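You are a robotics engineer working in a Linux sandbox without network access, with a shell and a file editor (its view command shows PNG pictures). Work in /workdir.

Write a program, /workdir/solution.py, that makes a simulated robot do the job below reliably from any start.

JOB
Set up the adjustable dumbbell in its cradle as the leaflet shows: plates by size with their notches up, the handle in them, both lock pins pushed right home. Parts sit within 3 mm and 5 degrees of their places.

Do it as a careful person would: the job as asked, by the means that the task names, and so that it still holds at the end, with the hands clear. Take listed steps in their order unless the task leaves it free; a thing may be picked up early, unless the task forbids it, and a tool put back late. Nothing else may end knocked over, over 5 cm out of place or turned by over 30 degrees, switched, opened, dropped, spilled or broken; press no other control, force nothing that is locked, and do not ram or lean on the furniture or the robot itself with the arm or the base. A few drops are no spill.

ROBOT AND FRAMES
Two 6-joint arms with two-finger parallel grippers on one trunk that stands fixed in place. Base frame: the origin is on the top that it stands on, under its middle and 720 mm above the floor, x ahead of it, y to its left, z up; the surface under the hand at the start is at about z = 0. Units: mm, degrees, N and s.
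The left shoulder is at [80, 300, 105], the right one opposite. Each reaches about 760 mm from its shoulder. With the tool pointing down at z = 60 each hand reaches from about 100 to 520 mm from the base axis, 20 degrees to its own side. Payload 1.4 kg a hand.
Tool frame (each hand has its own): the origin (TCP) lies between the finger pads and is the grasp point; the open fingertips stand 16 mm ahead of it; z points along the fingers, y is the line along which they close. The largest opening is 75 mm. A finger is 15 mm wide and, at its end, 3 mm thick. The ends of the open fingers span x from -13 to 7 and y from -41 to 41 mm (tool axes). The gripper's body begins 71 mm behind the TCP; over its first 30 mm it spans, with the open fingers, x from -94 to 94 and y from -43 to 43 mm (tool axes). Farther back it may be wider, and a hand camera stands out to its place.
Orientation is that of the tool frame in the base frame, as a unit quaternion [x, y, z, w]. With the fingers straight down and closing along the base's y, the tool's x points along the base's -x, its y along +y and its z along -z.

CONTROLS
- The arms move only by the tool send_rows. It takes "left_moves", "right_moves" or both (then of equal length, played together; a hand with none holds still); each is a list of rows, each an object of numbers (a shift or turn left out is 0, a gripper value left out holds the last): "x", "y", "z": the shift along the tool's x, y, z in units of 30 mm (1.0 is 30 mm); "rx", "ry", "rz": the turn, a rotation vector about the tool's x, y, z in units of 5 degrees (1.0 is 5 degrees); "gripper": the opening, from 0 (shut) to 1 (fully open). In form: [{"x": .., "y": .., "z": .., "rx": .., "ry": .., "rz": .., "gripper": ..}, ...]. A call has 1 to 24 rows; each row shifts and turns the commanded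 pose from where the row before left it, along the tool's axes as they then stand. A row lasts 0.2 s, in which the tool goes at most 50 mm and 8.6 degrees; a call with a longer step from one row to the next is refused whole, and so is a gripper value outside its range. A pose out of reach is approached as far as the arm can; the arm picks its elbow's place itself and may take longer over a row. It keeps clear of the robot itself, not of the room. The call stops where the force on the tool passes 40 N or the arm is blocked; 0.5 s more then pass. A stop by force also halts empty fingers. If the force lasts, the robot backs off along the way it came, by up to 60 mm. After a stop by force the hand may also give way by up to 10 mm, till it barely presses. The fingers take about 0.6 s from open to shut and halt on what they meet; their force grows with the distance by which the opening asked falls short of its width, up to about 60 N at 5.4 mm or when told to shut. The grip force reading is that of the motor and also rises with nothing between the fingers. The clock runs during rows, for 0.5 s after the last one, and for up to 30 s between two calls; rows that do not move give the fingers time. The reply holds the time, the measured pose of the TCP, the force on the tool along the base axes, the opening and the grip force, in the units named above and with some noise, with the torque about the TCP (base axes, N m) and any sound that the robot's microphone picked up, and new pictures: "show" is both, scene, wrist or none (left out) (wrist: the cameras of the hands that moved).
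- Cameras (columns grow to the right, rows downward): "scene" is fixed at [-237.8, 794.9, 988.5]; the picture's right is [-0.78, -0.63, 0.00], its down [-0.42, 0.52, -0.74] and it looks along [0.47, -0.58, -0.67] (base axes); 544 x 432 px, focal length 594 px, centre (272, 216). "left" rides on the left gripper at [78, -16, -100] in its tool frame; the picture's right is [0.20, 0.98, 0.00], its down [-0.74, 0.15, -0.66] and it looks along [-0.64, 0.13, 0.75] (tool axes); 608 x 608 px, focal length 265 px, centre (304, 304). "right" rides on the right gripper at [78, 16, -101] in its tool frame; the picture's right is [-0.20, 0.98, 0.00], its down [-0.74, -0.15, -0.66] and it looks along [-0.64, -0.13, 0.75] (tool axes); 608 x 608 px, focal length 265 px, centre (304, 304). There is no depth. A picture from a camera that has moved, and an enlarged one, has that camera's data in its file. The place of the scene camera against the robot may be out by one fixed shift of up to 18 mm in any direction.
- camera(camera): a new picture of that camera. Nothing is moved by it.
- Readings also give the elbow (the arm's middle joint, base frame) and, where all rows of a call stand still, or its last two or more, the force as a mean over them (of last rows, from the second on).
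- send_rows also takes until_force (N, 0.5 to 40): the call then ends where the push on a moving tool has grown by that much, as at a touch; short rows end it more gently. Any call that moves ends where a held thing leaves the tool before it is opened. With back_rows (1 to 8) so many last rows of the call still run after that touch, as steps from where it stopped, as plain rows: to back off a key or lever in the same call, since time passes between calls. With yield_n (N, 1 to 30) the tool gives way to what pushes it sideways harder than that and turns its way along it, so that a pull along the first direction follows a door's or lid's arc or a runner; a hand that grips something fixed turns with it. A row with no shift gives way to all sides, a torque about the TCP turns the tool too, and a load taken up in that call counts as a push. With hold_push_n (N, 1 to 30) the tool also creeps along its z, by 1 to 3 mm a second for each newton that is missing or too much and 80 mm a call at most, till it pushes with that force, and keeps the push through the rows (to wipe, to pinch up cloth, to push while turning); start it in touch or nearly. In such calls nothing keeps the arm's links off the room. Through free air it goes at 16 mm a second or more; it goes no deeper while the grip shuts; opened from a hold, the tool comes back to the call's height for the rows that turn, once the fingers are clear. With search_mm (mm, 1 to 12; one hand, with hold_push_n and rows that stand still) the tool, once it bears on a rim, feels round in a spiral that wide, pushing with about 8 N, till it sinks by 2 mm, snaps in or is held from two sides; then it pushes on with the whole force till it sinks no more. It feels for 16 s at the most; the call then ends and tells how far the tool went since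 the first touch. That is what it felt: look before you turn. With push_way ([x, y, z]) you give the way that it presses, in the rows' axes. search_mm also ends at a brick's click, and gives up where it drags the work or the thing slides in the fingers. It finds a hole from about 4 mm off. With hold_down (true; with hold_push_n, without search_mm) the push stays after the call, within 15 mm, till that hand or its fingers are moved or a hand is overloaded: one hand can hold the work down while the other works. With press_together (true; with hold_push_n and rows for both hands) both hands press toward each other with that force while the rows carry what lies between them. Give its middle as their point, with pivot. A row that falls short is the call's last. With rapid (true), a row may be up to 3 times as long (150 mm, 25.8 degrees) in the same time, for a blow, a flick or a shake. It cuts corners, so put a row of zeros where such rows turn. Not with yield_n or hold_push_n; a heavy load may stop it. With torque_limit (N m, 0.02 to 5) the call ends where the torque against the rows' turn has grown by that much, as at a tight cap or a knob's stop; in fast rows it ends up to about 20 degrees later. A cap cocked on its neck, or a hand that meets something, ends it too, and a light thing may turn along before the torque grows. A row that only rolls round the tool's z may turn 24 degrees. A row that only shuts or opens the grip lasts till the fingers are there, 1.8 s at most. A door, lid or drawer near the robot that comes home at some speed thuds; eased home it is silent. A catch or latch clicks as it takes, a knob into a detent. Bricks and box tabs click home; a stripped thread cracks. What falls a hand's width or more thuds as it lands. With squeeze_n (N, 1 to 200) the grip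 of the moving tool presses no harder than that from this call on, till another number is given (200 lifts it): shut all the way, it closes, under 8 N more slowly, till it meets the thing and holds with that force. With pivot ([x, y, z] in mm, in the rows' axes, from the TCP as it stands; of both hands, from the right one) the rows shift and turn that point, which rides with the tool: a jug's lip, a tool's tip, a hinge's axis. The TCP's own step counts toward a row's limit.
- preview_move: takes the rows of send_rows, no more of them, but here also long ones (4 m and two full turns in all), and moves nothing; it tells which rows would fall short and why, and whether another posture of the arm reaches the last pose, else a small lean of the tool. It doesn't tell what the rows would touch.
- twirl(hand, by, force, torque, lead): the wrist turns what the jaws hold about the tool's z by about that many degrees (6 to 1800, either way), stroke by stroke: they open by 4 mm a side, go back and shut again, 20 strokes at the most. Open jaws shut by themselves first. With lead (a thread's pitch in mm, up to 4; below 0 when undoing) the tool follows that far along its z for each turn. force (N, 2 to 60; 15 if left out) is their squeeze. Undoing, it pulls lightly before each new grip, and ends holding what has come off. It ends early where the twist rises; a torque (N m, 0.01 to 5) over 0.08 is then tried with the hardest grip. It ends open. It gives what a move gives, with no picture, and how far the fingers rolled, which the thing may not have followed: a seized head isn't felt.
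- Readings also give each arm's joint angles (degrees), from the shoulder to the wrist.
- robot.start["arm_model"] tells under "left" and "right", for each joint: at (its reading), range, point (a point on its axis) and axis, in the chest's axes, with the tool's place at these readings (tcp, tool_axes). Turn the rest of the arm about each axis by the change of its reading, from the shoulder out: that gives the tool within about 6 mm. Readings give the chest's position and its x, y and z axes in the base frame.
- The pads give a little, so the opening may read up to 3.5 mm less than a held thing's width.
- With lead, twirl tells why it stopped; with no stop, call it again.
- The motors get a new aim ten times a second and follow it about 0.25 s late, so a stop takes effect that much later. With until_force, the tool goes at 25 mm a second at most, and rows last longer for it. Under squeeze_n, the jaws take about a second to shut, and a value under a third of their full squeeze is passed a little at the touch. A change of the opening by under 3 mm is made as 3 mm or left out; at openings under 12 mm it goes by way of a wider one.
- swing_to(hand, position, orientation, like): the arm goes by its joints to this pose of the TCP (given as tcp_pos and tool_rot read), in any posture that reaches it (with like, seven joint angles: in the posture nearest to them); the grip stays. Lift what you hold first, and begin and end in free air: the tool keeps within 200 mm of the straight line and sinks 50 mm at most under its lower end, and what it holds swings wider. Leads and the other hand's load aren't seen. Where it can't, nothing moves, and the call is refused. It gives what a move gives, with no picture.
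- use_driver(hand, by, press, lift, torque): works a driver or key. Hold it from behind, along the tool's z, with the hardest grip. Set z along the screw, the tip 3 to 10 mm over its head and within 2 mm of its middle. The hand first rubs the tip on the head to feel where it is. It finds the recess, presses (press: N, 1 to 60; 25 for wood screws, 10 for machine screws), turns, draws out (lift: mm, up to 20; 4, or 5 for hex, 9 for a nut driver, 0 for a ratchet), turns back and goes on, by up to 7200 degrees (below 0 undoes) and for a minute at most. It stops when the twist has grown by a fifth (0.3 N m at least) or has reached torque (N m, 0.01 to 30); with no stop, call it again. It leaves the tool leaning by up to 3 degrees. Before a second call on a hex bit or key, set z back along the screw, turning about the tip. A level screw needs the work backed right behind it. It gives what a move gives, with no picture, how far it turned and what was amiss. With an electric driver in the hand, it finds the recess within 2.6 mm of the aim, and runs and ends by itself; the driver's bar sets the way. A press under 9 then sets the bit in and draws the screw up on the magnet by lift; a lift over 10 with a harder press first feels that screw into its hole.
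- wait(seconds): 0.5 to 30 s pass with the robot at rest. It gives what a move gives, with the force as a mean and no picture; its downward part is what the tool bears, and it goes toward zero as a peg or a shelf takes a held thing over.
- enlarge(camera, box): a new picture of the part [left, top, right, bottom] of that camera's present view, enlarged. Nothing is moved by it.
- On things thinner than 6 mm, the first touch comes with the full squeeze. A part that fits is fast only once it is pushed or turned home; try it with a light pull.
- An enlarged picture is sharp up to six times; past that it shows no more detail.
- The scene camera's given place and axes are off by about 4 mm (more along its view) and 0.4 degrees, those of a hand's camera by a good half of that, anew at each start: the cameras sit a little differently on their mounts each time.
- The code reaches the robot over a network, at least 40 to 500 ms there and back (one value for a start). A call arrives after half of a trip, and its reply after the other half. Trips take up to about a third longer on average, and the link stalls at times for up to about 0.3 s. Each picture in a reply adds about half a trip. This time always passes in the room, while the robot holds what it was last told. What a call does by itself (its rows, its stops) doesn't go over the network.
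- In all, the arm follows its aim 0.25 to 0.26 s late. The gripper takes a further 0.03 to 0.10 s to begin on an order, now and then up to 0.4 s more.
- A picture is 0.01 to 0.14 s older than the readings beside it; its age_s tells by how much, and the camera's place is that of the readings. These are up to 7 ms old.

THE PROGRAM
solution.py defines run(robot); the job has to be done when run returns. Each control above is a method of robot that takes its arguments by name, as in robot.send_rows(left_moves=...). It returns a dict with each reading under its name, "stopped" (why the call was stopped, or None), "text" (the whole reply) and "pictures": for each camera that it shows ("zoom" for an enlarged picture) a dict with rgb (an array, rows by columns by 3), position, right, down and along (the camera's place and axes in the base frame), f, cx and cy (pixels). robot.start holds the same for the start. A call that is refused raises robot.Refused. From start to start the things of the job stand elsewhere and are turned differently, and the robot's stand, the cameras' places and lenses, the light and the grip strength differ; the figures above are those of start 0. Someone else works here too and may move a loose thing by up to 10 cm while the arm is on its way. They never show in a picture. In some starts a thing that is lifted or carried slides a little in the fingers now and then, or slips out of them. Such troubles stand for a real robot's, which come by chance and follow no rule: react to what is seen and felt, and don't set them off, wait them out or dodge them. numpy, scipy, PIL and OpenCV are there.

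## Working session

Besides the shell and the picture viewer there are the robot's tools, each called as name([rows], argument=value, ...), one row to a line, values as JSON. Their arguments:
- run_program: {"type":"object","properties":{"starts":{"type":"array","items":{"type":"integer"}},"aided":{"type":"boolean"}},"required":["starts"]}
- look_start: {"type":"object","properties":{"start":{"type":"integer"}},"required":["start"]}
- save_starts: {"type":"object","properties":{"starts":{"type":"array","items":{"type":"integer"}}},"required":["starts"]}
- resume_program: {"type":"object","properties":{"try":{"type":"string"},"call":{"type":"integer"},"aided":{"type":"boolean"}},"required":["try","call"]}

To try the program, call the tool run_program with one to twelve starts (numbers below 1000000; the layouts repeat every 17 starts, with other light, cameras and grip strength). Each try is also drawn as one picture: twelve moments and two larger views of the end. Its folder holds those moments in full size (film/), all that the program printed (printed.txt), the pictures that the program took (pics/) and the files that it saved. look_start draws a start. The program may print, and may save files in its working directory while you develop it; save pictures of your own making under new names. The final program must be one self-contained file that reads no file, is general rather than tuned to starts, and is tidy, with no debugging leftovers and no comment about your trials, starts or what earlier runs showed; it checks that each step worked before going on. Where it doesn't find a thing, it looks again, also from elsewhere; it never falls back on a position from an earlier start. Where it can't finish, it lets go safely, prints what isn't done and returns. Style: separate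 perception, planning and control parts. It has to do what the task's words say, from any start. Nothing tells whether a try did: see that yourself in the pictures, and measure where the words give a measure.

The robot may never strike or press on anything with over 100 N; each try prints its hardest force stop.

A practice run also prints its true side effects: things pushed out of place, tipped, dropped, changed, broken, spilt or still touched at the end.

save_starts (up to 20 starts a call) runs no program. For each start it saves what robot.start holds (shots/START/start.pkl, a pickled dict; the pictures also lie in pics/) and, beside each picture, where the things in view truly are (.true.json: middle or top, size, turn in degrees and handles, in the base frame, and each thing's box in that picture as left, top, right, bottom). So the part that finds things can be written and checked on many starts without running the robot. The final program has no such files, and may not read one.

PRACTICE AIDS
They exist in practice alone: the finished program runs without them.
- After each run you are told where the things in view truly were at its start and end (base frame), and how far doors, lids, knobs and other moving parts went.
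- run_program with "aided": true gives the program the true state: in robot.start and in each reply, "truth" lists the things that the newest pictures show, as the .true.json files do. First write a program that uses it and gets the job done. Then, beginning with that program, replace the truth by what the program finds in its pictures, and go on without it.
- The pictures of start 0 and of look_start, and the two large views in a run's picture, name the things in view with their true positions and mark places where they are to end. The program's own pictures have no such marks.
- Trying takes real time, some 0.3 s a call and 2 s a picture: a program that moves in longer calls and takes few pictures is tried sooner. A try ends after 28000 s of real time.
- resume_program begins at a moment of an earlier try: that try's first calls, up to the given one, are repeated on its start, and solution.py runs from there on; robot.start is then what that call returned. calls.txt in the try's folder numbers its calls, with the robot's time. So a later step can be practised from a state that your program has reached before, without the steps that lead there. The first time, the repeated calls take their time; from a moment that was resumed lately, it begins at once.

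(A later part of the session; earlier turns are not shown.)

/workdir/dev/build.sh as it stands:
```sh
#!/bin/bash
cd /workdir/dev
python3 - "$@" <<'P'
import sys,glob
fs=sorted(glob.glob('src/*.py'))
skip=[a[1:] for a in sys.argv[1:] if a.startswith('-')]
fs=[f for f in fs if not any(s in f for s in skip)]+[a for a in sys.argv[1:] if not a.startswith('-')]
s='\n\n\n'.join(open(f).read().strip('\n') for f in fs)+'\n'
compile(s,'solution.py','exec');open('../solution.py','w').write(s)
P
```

```bash
cd /workdir/dev; cat src/f_workplace.py
```

```text
# ---------------------------------------------------------------------------------------------
# Planning: what is known of the things, and the skills that all steps share.
# ---------------------------------------------------------------------------------------------

TRAVEL_HEIGHT = 142.0            # of the lowest part of a hand and its load, clear of all plates
BACK_OFF = 36.0                  # that far the fingers draw back from a thing that they have put down
WORK_AREA = np.mgrid[60:540:4, -520:521:4].reshape(2, -1).T.astype(float)     # in the base frame
# Where a hand looks from, as (fingertips, yaw, pitch) for the left hand; the right one mirrors them.
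FIRST_LOOKOUTS = [((345, 110, 150), 0, 15), ((345, 210, 150), 0, 15), ((270, 110, 150), 0, 15),
                  ((420, 150, 150), 0, 22), ((345, 330, 150), 0, 15), ((190, 200, 150), 0, 15)]      # base frame
LOOKOUTS = dict(behind=((90, 275, 165), 0, 22), far_behind=((100, 370, 165), 10, 25), beside=((10, 260, 160), 0, 15),
                before=((-100, 270, 150), 0, 12), middle=((-130, 70, 150), -60, 12), near=((-190, 150, 150), -30, 15),
                over=((60, 70, 175), -20, 25), across=((-70, 300, 155), -70, 15), outside=((-90, 380, 160), 10, 15))
SEARCH_LOOKOUTS = [((-20, 0, 165), 0, 22), ((0, 50, 165), -45, 24), ((0, -50, 165), 45, 24),       # round a place
                   ((55, 0, 175), 0, 22), ((-110, 0, 160), 0, 18), ((0, 150, 165), -20, 22), ((0, -150, 165), 20, 22)]


class Trouble(Exception):
    """A step did not go as meant."""


def hand_pose(tip, yaw=0.0, pitch=0.0, tilt=0.0):
    """The tool's pose by its fingertips. Pitch points them away from the camera, tilt away from the robot."""
    down = pose(R=np.diag([-1.0, 1.0, -1.0]))
    return shift(*tip) @ turn(y=-tilt) @ turn(z=yaw) @ turn(y=-pitch) @ down @ shift(z=-FINGERTIP)


def lookout_pose(lookout, side):
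    (x, y, z), yaw, pitch = lookout
    return hand_pose((x, side * y, z), side * yaw, pitch)


class Thing:
    def __init__(self, kind, place):
        self.kind, self.pose = kind, place
        self.strayed = False         # it has fallen or been moved, and may lie in any way
        self.missed = []             # the grasps that have failed on it


class Grasp:
    """The tool's pose on a thing. The hand stops to look at these heights over a place this far back from it."""

    def __init__(self, place, width, opening, heights=(70, 0), back=30, shaky=False):
        self.pose, self.width, self.opening, self.heights, self.back = place, width, opening, heights, back
        self.shaky = shaky               # a pad has little to bear on, so it is a last resort

    def tool(self, place, height=None):
        """The tool's pose on a thing at this place, or at a height on the way there."""
        return place @ self.pose if height is None else shift(z=height) @ place @ self.pose @ shift(z=-self.back)


class Hold:
    """A thing in a hand, and its pose in the tool's frame."""

    def __init__(self, arm, thing, grasp):
        self.arm, self.thing, self.grasp = arm, thing, grasp
        self.note(thing.pose)

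    @property
    def pose(self):
        return self.arm.tool @ self.inhand

    def note(self, place):
        """Takes over a measured pose; a plate held by its faces always lies flat between the pads."""
        self.inhand = inv(self.arm.tool) @ place
        if self.grasp.width == PLATE_THICKNESS:
            y, z = np.sign(self.inhand[:3, 1]) * [0, 1, 0], self.inhand[:3, 2] * [1, 0, 1]
            z /= np.linalg.norm(z)
            self.inhand = pose(self.inhand[:3, 3] * [1, 0, 1], np.c_[np.cross(y, z), y, z])
        self.thing.pose = self.pose


class Workplace:
    def __init__(self, robot):
        self.arms = {sign: Arm(robot, sign) for sign in SIDE_NAMES}
        self.cradle = CRADLE.shape       # with all that has been put into it
        self.loose, self.lost, self.holders = [], [], []
        self.seats = {}                  # for each step still to do, the kind and the pose of what it puts in
        self.hold = None
        self.busy = set()                # the arms that may be in the other one's way

    # Moving

    def held_by(self, arm):
        return self.hold if self.hold and self.hold.arm is arm else None

    def go(self, arm, *stops, **options):
        stopped = None if arm.move(*stops, **options) else arm.stopped
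        if self.held_by(arm):
            self.hold.thing.pose = self.hold.pose
            self.check_grip()
        if stopped:
            raise Trouble(f'the {arm.side} arm did not get there ({stopped})')

    def carry(self, *places, **options):
        """Takes the held thing through these poses."""
        self.go(self.hold.arm, *[place @ inv(self.hold.inhand) for place in places], **options)

    def aloft(self, arm, tool):
        """This pose of the tool, raised and drawn in till the hand and its load pass clear of everything."""
        hold = self.held_by(arm)
        bodies = [(PALM, tool), *finger_bodies(tool, arm.width)]
        bodies += [(hold.thing.kind.shape, tool @ hold.inhand)] if hold else []
        return shift(0, -arm.sign * overhang(tool), max(0, TRAVEL_HEIGHT - lowest(bodies))) @ tool

    def high_road(self, arm, goal):
        """Stops from over the hand to over the goal."""
        return [self.aloft(arm, T) for T in arm.way(self.aloft(arm, arm.tool), self.aloft(arm, goal))]

    def travel(self, arm, goal, opening=None):
        """Takes a hand up, across and down to the goal."""
        self.busy.add(arm)
        stops = self.high_road(arm, goal)
        pace = 18 if self.held_by(arm) else 30
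        if stops[0][2, 3] > arm.tool[2, 3] + 25:
            self.go(arm, stops.pop(0), pace=pace * 2 / 3)
        self.go(arm, *stops, goal, pace=pace, opening=None if self.held_by(arm) else opening)

    def park(self, arm):
        """Takes a hand up out of the way, to where it overlooks the cradle's other end."""
        post = hand_pose((-20, arm.sign * 170, 230), -60 * arm.sign, 55, 20)
        if np.linalg.norm((arm.tool - post)[:3, 3]) > 30:
            self.travel(arm, post, FULL_OPENING)
            self.observe(arm)
        self.busy.discard(arm)

    def withdraw(self, arm):
        """Takes a hand so far aside that the other one has room for any grasp."""
        self.travel(arm, lookout_pose(LOOKOUTS['outside'], arm.sign))
        self.busy.discard(arm)

    def clear_hands(self):
        for arm in list(self.busy):
            self.park(arm)

    def use(self, side):
        """The arm of this side, with the other one out of its way."""
        if self.arms[-side] in self.busy:
            self.park(self.arms[-side])
        return self.arms[side]

    # Looking

    def bodies(self, but=None):
        return [(thing.kind.shape, thing.pose) for thing in self.loose if thing is not but]

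    @property
    def stand(self):
        return [(ROBOT_STAND, self.arms[LEFT].calibration.base)]

    def around(self, thing=None):
        """All that may hide the thing."""
        fixtures = self.holders + self.stand if thing and thing.strayed else []
        return [(self.cradle, np.eye(4)), *self.bodies(thing), *fixtures]

    def observe(self, arm, points=None, wary=False):
        view = arm.look(points)
        view.wary = wary
        arm.orient(view, self.cradle, self.bodies() + self.arms[-arm.sign].fingers)
        return view

    def look_from(self, side, tool):
        self.travel(self.use(side), tool, FULL_OPENING)
        return self.observe(self.arms[side])

    def take_stock(self, side, view, kinds):
        """Notes the things of these kinds that stand laid out in the view and are not known yet."""
        places = apply(self.arms[side].calibration.base, np.c_[WORK_AREA, np.zeros(len(WORK_AREA))])[:, :2]
        places = places[(np.abs(places) > [60, 178]).any(1)]
        for kind in kinds:
            for place in find_all(view, kind, places, self.around()):
                new = all(np.linalg.norm(place[:2, 3] - thing.pose[:2, 3]) > 15 for thing in self.loose)
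                if new and gap([(kind.shape, place)], self.stand) > -5:
                    self.loose.append(Thing(kind, levelled(kind.plainest(place))))
                    self.holders += [(kind.holder, at_height(levelled(place), 0))] if kind.holder else []

    def find(self, kind, sides, first):
        """A thing of the kind on one of these sides; looks from the named lookout first, then from all."""
        def known():
            things = [thing for thing in self.loose
                      if thing.kind is kind and any(side * thing.pose[1, 3] > -60 for side in sides)]
            return min(things, key=lambda thing: (not thing.strayed, abs(thing.pose[1, 3])), default=None)
        for side, name in product(sides, sorted(LOOKOUTS, key=lambda name: name != first)):
            if not known():
                view = self.look_from(side, lookout_pose(LOOKOUTS[name], side))
                self.take_stock(side, view, PLATES.values() if kind in PLATES.values() else [kind])
        if not known():
            self.lose(Thing(kind, lookout_pose(LOOKOUTS[first], sides[0])), 'was not found')
        return known()

    def lose(self, thing, why):
        """Notes that a thing has to be searched for, and gives up this go."""
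        self.loose = [other for other in self.loose if other is not thing]
        self.lost.append(thing)
        thing.strayed = True
        raise Trouble(f'the {thing.kind.name} {why}')

    def regain(self, thing, place):
        thing.pose = place
        self.lost.remove(thing)
        self.loose.append(thing)

    def search(self):
        """Looks from ever more places for what has got lost, and for what that may have knocked over."""
        near = self.lost[0].pose[:3, 3]
        side = LEFT if near[1] > 0 else RIGHT
        arm = self.arms[side]
        round_it = shift(np.clip(near[0], -125, 105), side * np.clip(side * near[1], 100, 400))
        goals = [round_it @ lookout_pose(lookout, side) for lookout in SEARCH_LOOKOUTS]
        goals += [lookout_pose(lookout, side) for lookout in LOOKOUTS.values()]
        goals = [goal for goal in goals if goal[0, 3] > -200 and side * goal[1, 3] > 45 and arm.reaches(goal, 3)]
        others = [kind for kind in (HANDLE, PIN) if all(thing.kind is not kind for thing in self.lost)]
        for name in ('before', 'middle'):         # these are not to be mistaken for it, or to be overlooked later
            self.take_stock(side, self.look_from(side, lookout_pose(LOOKOUTS[name], side)), others)
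        views = []
        for goal in filter(lambda goal: arm.may_pass(*self.high_road(arm, goal), goal), goals):
            views.append(self.look_from(side, goal))
            if len(views) == 3:
                self.recount(views, near)
            for thing in self.lost[:] if len(views) >= 3 else []:
                seats = [seat for kind, seat in self.seats.values()
                         if kind is thing.kind and np.linalg.norm((seat - thing.pose)[:2, 3]) < 100]
                place = find_stray(views[-5:], thing.kind, thing.pose[:3, 3], self.around(thing), seats)
                if place is not None:
                    self.regain(thing, place)
            if not self.lost:
                break
        self.lost.clear()

    def recount(self, views, near):
        """Measures the things near a place anew; those that no longer show where they stood count as lost."""
        for thing in [thing for thing in self.loose if np.linalg.norm(thing.pose[:2, 3] - near[:2]) < 200]:
            evidences = [Evidence(view, thing.kind, self.around(thing), True) for view in views]
            place = confirm_stray(evidences, thing.pose, self.around(thing))
            if place is not None and angle_between(place, thing.pose) < 10:
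                thing.pose = pose(place[:3, 3], thing.pose[:3, :3])
            elif place is not None or mean_evidence(evidences, thing.pose)[0] < 0:
                with suppress(Trouble):
                    self.lose(thing, 'has been knocked')

    def follow_up(self, arm, thing, slack):
        """Looks again at a thing that the hand is coming to."""
        place = find_near(self.observe(arm), thing.kind, thing.pose, slack, self.around(thing), thing.strayed)
        if place is None or np.linalg.norm(place[:2, 3] - thing.pose[:2, 3]) > 6 * slack:
            self.lose(thing, 'is not where it was')
        if thing.strayed:
            thing.pose = settled(thing.kind.blocks, place, self.around(thing))
        elif thing.kind in PLATES.values() and abs(heading(inv(thing.pose) @ place)) < 5:
            thing.pose = pose(place[:3, 3], thing.pose[:3, :3])      # edge on, a plate's turn shows poorly
        else:
            thing.pose = levelled(place)

    # Holding

    def pick(self, arm, thing, grasp):
        """Comes to a thing by stages, looking at each, and grips it."""
        thing.missed.append(grasp)
        self.travel(arm, grasp.tool(thing.pose, grasp.heights[0]), grasp.opening)
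        self.follow_up(arm, thing, 5)
        for height in grasp.heights[1:]:
            self.go(arm, grasp.tool(thing.pose, height), pace=12)
            self.follow_up(arm, thing, 2)
        if grasp.back:
            self.go(arm, grasp.tool(thing.pose) @ shift(z=-grasp.back / 3), pace=6)
            self.follow_up(arm, thing, 2)
            self.go(arm, shift(z=-1.5) @ grasp.tool(thing.pose), pace=4, free=False)
            arm.relax()
        else:
            self.go(arm, grasp.tool(thing.pose), pace=10)
        arm.grip(0)
        if abs(arm.width - grasp.width + 1) > 3:
            arm.grip(grasp.opening)
            self.go(arm, arm.tool @ shift(z=-grasp.back), pace=8)
            self.lose(thing, 'was missed by the grip')
        thing.missed.clear()
        self.hold = Hold(arm, thing, grasp)
        arm.bear(self.hold.inhand[:3, 3], (0, 0, -thing.kind.weight))

    def check_grip(self):
        hold = self.hold
        if hold.arm.stopped:
            hold.arm.grip(0)
        if hold.arm.width < hold.grasp.width - 5:
            self.hold = None
            hold.arm.bear()
            self.lose(hold.thing, 'slipped out of the fingers')

    def look_at_held(self, cov):
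        """Measures anew how the held thing lies in the fingers."""
        hold = self.hold
        view = self.observe(hold.arm)
        fit = sight(view, hold.thing.kind.shape, hold.pose, cov, self.around(hold.thing), enough=0.42)
        hold.note(fit.pose if fit.support > 0.25 else hold.pose)

    def release(self, opening):
        """Lets go of the held thing, with no push left on it."""
        arm = self.hold.arm
        arm.bear()
        arm.relax()
        arm.grip(opening)
        self.hold = None

    def set_down(self, rest):
        """Stands or lays the held thing on the bench in this pose."""
        hold = self.hold
        arm, thing = hold.arm, hold.thing
        self.travel(arm, shift(z=45) @ rest @ inv(hold.inhand))
        for height, doubt in ((20, 3), (8, 1)):
            self.look_at_held(spread(doubt, doubt))
            self.carry(shift(z=height) @ rest, pace=8)
        self.carry(shift(z=-4) @ rest, pace=4, free=False)
        self.release(hold.grasp.opening)
        thing.pose, thing.strayed = thing.kind.plainest(shift(*(hold.pose - rest)[:2, 3]) @ rest), True
        self.go(arm, arm.tool @ shift(z=-BACK_OFF), pace=6)

    # Choosing grasps

    def obstacles(self, arm, thing):
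        other = self.arms[-arm.sign]
        return [(self.cradle, np.eye(4)), (LEAFLET_ROOM, np.eye(4)), (PALM, other.tool), *other.fingers,
                *self.bodies(thing), *self.holders, *self.stand]

    def room(self, arm, thing, grasp, place):
        """The least gap that the hand leaves on its way to the thing at this place; -inf if it can't get there."""
        tool = grasp.tool(place)
        way = [tool @ shift(z=-4), tool @ shift(z=-15), grasp.tool(place, 0), grasp.tool(place, 40)]
        too_low = lowest([(PALM, tool)]) < 7 or lowest(finger_bodies(way[0], grasp.opening)) < 0
        if tool[2, 2] > -0.42 or too_low or not (arm.reaches(tool) and arm.reaches(way[-1], 10)):
            return -np.inf
        obstacles = self.obstacles(arm, thing)
        return min(min(gap(finger_bodies(T, grasp.opening), obstacles), gap([(PALM, T)], obstacles) - 5) for T in way)

    def allowed(self, arm, tool):
        """Whether the robot lets the hand come to this pose from behind, and leave it that way."""
        back = tool @ shift(z=-BACK_OFF - 5)
        return arm.may_pass(*self.high_road(arm, back), shift(z=80) @ back, shift(z=40) @ back, back, tool)

    def plan_rest(self, arm, thing, grasps, rests):
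        """The first of these grasps that can put the thing down, in a pose from the earliest group of rests."""
        obstacles = self.obstacles(arm, thing)
        may_take = cache(lambda grasp: self.hold or self.allowed(arm, grasp.tool(thing.pose)))
        for group in rests:
            group = [rest for rest in group if gap([(thing.kind.shape, shift(z=WIDE_GAP) @ rest)], obstacles) > 10]
            for grasp, rest in product(grasps, group):
                if self.room(arm, thing, grasp, rest) > 1 and may_take(grasp) and self.allowed(arm, grasp.tool(rest)):
                    return grasp, rest
        raise Trouble(f'there is no way to take the {thing.kind.name} and put it down')

    def plan_regrasp(self, arm, thing, grasps, rests):
        """Plans with the grasps that leave ample room, and with tighter ones only where there are none."""
        rooms = {grasp: min(self.room(arm, thing, grasp, thing.pose), 2 if grasp.shaky else WIDE_GAP)
                 for grasp in grasps if grasp not in thing.missed}
        rests = [[rest for rest in group if np.abs(to_twist(inv(rest) @ thing.pose)).max() > 20] for group in rests]
        for least in (6, 3, 1):
            with suppress(Trouble):
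                return self.plan_rest(arm, thing, [grasp for grasp in rooms if rooms[grasp] > least], rests)
        with suppress(Trouble):       # slim fingers that brush a neighbour only shift it a little
            tight = [grasp for grasp in rooms if -8 < rooms[grasp] <= 1]
            return self.plan_rest(arm, thing, sorted(tight, key=rooms.get, reverse=True), rests)
        thing.missed.clear()
        self.lose(thing, 'lies where the hand has no room')
```

```bash
cd /workdir/dev; ./build.sh; cp ../solution.py clean_057.py; grep -n -i -E "open\(|pickle|truth|import |\.json|np\.load|imread|imwrite|print\(" ../solution.py; echo ---; grep -n -i -E "trial|earlier run|start [0-9]|debug|todo|xxx|hack|tried|showed" ../solution.py; python3 -m pyflakes ../solution.py 2>&1 | head
```

```text
7:from collections import namedtuple
8:from contextlib import suppress
9:from functools import cache, cached_property
10:from itertools import product
12:import cv2
13:import numpy as np
14:from scipy.optimize import lsq_linear
15:from scipy.spatial import ConvexHull
16:from scipy.spatial.transform import Rotation
2026:            print(f'Trouble: {trouble}.')
2038:    print('Not done: ' + '; '.join(step.name for step in steps) + '.' if steps else 'The dumbbell is set up.')
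---
694:        found.append(breed(lambda tried: evidence.summed(tried)[0], starts, [7, 7, 0, 0, 0, 7]))
712:    bred = breed(lambda tried: evidence.summed(tried)[0], guess[None], [slack, slack, 0, 0, 0, 0.7 * slack], 6, 100)
1137:        """Corrects the calibration and the view's pose by the cradle; returns whether it showed."""
python3.13: No module named pyflakes
```

```bash
cd /workdir/dev; cat src/b_shapes.py
```

```text
# ---------------------------------------------------------------------------------------------
# Shapes. Each thing is a set of prisms along its own y axis, with z up.
# ---------------------------------------------------------------------------------------------

COLOURS = dict(table=(165, 165, 150), grey=(90, 95, 105), red=(140, 35, 40), blue=(30, 50, 125),
               black=(42, 42, 42), steel=(105, 115, 120), orange=(170, 65, 20),
               yellow=(170, 145, 15), wood=(105, 75, 45), dark_red=(50, 12, 14))
PLATE_RADIUS = dict(red=40.0, blue=46.0, black=52.0)      # in the leaflet's order
PLATE_THICKNESS = 10.0
NOTCH_HALF = 12.0
AXIS_HEIGHT = 62.0
DIVIDER_TOP = 45.4
FIRST_DIVIDER, SLOT_PITCH = 76.9, 13.8
SLOTS = dict(red=(5, 4), blue=(3, 2), black=(1, 0))       # counted from the middle outward
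COLLAR_RADIUS, COLLAR_FACE = 40.0, 75.0
HOLE_DROP, HOLE_RADIUS = 26.0, 4.8
PIN_LENGTH, KNOB_LENGTH, KNOB_RADIUS = 96.0, 22.0, 11.9
FINGERTIP = 16.0
WIDE_GAP = 15.0
FINGER_SECTIONS = [(16, -7, 3), (0, -16, 7), (-20, -30, 16), (-40, -55, 24), (-58, -85, 28)]   # z, far x, thickness


class Shape:
    """Convex pieces, each given as (corners, colour)."""

    def __init__(self, pieces):
        self.pieces = pieces
        planes, starts, ends = [], [], []
        for corners, _ in pieces:
            faces = ConvexHull(corners).equations
            faces = faces[[k for k, face in enumerate(faces) if not np.isclose(faces[:k], face).all(1).any()]]
            lies_on = (np.abs(corners @ faces[:, :3].T + faces[:, 3]) < 1e-4).astype(int)
            a, b = np.nonzero(np.triu(lies_on @ lies_on.T >= 2, 1))
            planes.append(faces)
            starts.append(corners[a])
            ends.append(corners[b])
        counts = [len(faces) for faces in planes]
        self.normals, self.offsets = np.vstack(planes)[:, :3], -np.vstack(planes)[:, 3]
        self.first, self.piece_of = np.cumsum(counts) - counts, np.repeat(np.arange(len(counts)), counts)
        self.starts, self.ends = np.vstack(starts), np.vstack(ends)
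        self.tones = np.log([COLOURS[colour] for _, colour in pieces])
        self.corners = np.vstack([corners for corners, _ in pieces])
        self.halves = np.ptp(self.corners, axis=0) / 2
        self.middle = self.corners.min(0) + self.halves
        self.radius = np.linalg.norm(self.corners - self.middle, axis=1).max()

    def joined(self, other, T):
        """This shape with another one fixed to it at pose T."""
        return Shape(self.pieces + [(apply(T, corners), colour) for corners, colour in other.pieces])

    def edge_points(self, spacing):
        """Points along all edges, and the edges' directions there."""
        span = self.ends - self.starts
        length = np.linalg.norm(span, axis=1)
        count = np.maximum(1, (length / spacing).astype(int))
        edge = np.repeat(np.arange(len(count)), count)
        part = (np.arange(len(edge)) - np.repeat(np.cumsum(count) - count, count) + 0.5) / count[edge]
        return self.starts[edge] + span[edge] * part[:, None], (span / length[:, None])[edge]

    @cached_property
    def wire(self):
        return np.vstack([self.corners, self.edge_points(7)[0]])

    def distance(self, points):
        """About how far the nearest of the points lies outside the shape; below zero if it lies inside."""
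        points = points[(np.abs(points - self.middle) < self.halves + WIDE_GAP).all(1)]
        return np.maximum.reduceat(points @ self.normals.T - self.offsets, self.first, 1).min(initial=WIDE_GAP)

    @cached_property
    def inner_points(self):
        """Points spread through the pieces, and their colours."""
        rng = np.random.default_rng(0)
        areas = np.cumsum([ConvexHull(corners).area for corners, _ in self.pieces])
        chosen = [self.pieces[k] for k in np.searchsorted(areas, np.linspace(0.01, 0.99, 60) * areas[-1])]
        points = [rng.dirichlet(np.full(len(corners), 1.5 / len(corners))) @ corners for corners, _ in chosen]
        return np.array(points), np.array([colour for _, colour in chosen])

    def trace(self, T, rays):
        """Depth, normal and tone where rays from the origin first meet the shape at pose T."""
        normals = self.normals @ T[:3, :3].T
        slope = (rays @ normals.T).astype(np.float32)
        slope[np.abs(slope) < 1e-9] = 1e-9
        t = (self.offsets + normals @ T[:3, 3]).astype(np.float32) / slope
        entering = np.where(slope < 0, t, -np.inf)
        near = np.maximum.reduceat(entering, self.first, 1)
        far = np.minimum.reduceat(np.where(slope > 0, t, np.inf), self.first, 1)
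        near = np.where((near < far) & (near > 0), near, np.inf)
        piece = near.argmin(1)
        face = np.where(self.piece_of == piece[:, None], entering, -np.inf).argmax(1)
        return near.min(1), normals[face], self.tones[piece]


def gap(bodies, others):
    """The least gap that the bodies leave to the others. A body is (shape, pose)."""
    gaps = [WIDE_GAP]
    for (a, A), (b, B) in product(bodies, others):
        if np.linalg.norm(apply(A, a.middle) - apply(B, b.middle)) < a.radius + b.radius + WIDE_GAP:
            gaps += [a.distance(apply(inv(A) @ B, b.wire)), b.distance(apply(inv(B) @ A, a.wire))]
    return min(gaps)


def lowest(bodies):
    return min(apply(T, shape.corners)[:, 2].min() for shape, T in bodies)


def prisms_shape(prisms):
    """A shape of prisms along y, each given as (corners in x and z, y from, y to, colour)."""
    return Shape([(np.array([(x, y, z) for x, z in corners for y in (y0, y1)], float), colour)
                  for corners, y0, y1, colour in prisms])


def rectangle(x0, x1, z0, z1):
    return [(x0, z0), (x1, z0), (x1, z1), (x0, z1)]


def polygon(radius, sides):
    """A regular polygon that stands on a flat; the radius is that of its flats."""
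    a = (np.arange(sides) + 0.5) * 2 * np.pi / sides
    return np.c_[np.sin(a), np.cos(a)] * radius / np.cos(np.pi / sides)


def cradle_shape():
    """The origin is on the bench, under the cradle's middle."""
    half, base = 55.5, 7.2
    prisms = [(rectangle(-59.1, 59.1, 0, base), -177.4, 177.4, 'grey')]
    seats = [(COLLAR_RADIUS, 52, 76.9), (52, 76.9, 104.5), (46, 104.5, 132.1), (40, 132.1, 161.1)]
    for end in (-1, 1):
        for radius, y0, y1 in seats:
            floor, flat = AXIS_HEIGHT - radius, 0.425 * radius
            prisms.append((rectangle(-half, half, base, floor), end * y0, end * y1, 'grey'))
            for side in (-1, 1):
                cheek = [(flat, floor), (half, floor), (half, floor + 18), (flat + 18, floor + 18)]
                prisms.append((np.array(cheek) * [side, 1], end * y0, end * y1, 'grey'))
        for k in range(7):
            y = end * (FIRST_DIVIDER + k * SLOT_PITCH)
            for side in (-1, 1):
                wall = rectangle(side * 17.15, side * half, base, DIVIDER_TOP)
                prisms.append((wall, y - 1.4, y + 1.4, 'grey'))
    return prisms_shape(prisms)


def plate_shape(colour):
    """An octagon with its notch up; the origin is its middle."""
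    r, n, h = PLATE_RADIUS[colour], NOTCH_HALF, PLATE_THICKNESS / 2
    a = r * np.tan(np.pi / 8)
    prong = np.array([(n, -r), (a, -r), (r, -a), (r, a), (a, r), (n + 2, r), (n, r - 3)])
    throat = np.array([(0, -r), (n, -r), (n, -3), (8.5, -8.5), (0, -n)])
    parts = [(part * [side, 1], -h, h, colour) for side in (-1, 1)
             for part in (prong, throat[[0, 1, 3, 4]], throat[[1, 2, 3]])]
    return prisms_shape(parts + [(polygon(HOLE_RADIUS - 0.4, 8) - [0, HOLE_DROP], -h - 0.05, h + 0.05, 'black')])


def handle_shape():
    """The origin is the middle of the grip; the holes in its collars, which are left out, face down."""
    prisms = [(polygon(14, 20), -55, 55, 'orange')]
    for end in (-1, 1):
        prisms += [(polygon(COLLAR_RADIUS, 8), end * 55, end * COLLAR_FACE, 'black'),
                   (polygon(10, 20), end * COLLAR_FACE, end * 162, 'steel')]
    return prisms_shape(prisms)


def lathed(rings, sides):
    """The corners of a round piece along y, from rings given as (y, radius)."""
    return np.array([(x, y, z) for y, radius in rings for x, z in polygon(radius, sides)])


def pin_shape():
    """The origin is where the shaft leaves the knob; the shaft points along -y."""
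    knob = [(0, KNOB_RADIUS - 1), (1, KNOB_RADIUS), (KNOB_LENGTH - 1, KNOB_RADIUS), (KNOB_LENGTH, KNOB_RADIUS - 1)]
    shaft = [(-PIN_LENGTH, 1.6), (5 - PIN_LENGTH, 4), (0, 4)]
    return Shape([(lathed(knob, 20), 'yellow'), (lathed(shaft, 12), 'steel')])


def finger_shape(side):
    """In the tool's frame, with the jaws shut."""
    sections = [[(x, side * y, z) for x in (far, 7) for y in (0, thick)] for z, far, thick in FINGER_SECTIONS]
    return Shape([(np.array(a + b, float), 'black') for a, b in zip(sections, sections[1:])])


FINGERS = {side: finger_shape(side) for side in (-1, 1)}
PALM = prisms_shape([(rectangle(-92, 8, -88, -58), -45, 45, 'black'),         # the fingers' rail
                     (rectangle(-92, -12, -135, -88), -32, 32, 'black'),      # their motor
                     (rectangle(-12, 66, -130, -112), -25, 25, 'black'),      # the camera's boom
                     (rectangle(66, 97, -130, -94), -30, 30, 'black'),        # the camera
                     (rectangle(-122, 34, -215, -135), -75, 75, 'black')])    # the wrist


def finger_bodies(tool, opening):
    return [(shape, tool @ shift(y=side * opening / 2)) for side, shape in FINGERS.items()]


CRADLE_BLOCKS = prisms_shape([(rectangle(-59.1, 59.1, 0, 7.2), -177.4, 177.4, 'grey'),
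                              (rectangle(-55.5, 55.5, 0, 44), -161, -52, 'grey'),
                              (rectangle(-55.5, 55.5, 0, 44), 52, 161, 'grey')])
RACK_CELL = prisms_shape([(rectangle(-30, 30, 0, 5), -19, 19, 'wood'),
                          (rectangle(-29, 29, 5, 25), -19, -6, 'wood'), (rectangle(-29, 29, 5, 25), 6, 19, 'wood')])
HOLE = prisms_shape([(polygon(HOLE_RADIUS, 32), -0.1, 0.1, 'dark_red')])
LEAFLET_ROOM = prisms_shape([([(172, 0), (370, 0), (370, 272)], -290, 290, 'table')])    # it leans behind the cradle
ROBOT_STAND = prisms_shape([(rectangle(-42, 42, 0, 100), -42, 42, 'black'),      # in the base frame: the trunk
                            (rectangle(-10, 10, 100, 500), -10, 10, 'black'),
                            *[(rectangle(40, 120, 0, height), y - half, y + half, 'black')      # the arms' feet
                              for y in (-300, 300) for height, half in ((15, 100), (150, 40))]])
BENCH_END = 570.0       # from the cradle's middle; beyond it there may be a wall


def overhang(tool):
    """How far the hand stands out past an end of the bench."""
    return max(0.0, np.abs(apply(tool, PALM.corners)[:, 1]).max() - BENCH_END)


class Kind:
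    """A kind of thing. Height is that of its origin as it is laid out; alike lists turns that don't show."""

    def __init__(self, name, shape, colour, height, alike, weight=0.0, blocks=None, holder=None):
        self.name, self.shape, self.colour, self.height = name, shape, colour, height
        self.alike, self.weight, self.holder = np.array(alike), weight, holder
        self.blocks = blocks or shape       # a plainer shape with the same outline

    def plainest(self, T):
        """Of the poses that look like T, the one that is most upright and turned least."""
        return max(T @ self.alike, key=lambda T: 10 * T[2, 2] + T[1, 1])


EITHER_WAY = [turn(), turn(z=180)]
EIGHT_ROLLS = [turn(y=roll) for roll in range(0, 360, 45)]


def plate_kind(colour, radius):
    shape = plate_shape(colour)
    return Kind(f'{colour} plate', shape, colour, radius + 5, EITHER_WAY, 2.6 * (radius / 40) ** 2,
                Shape(shape.pieces[:-1]), RACK_CELL)


CRADLE = Kind('cradle', cradle_shape(), 'grey', 0.0, EITHER_WAY, blocks=CRADLE_BLOCKS)
HANDLE = Kind('handle', handle_shape(), 'orange', COLLAR_RADIUS, EITHER_WAY, 6.5)
PIN = Kind('lock pin', pin_shape(), 'yellow', 12.0, [turn(y=roll) for roll in range(0, 360, 2)])
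PLATES = {colour: plate_kind(colour, radius) for colour, radius in PLATE_RADIUS.items()}
```

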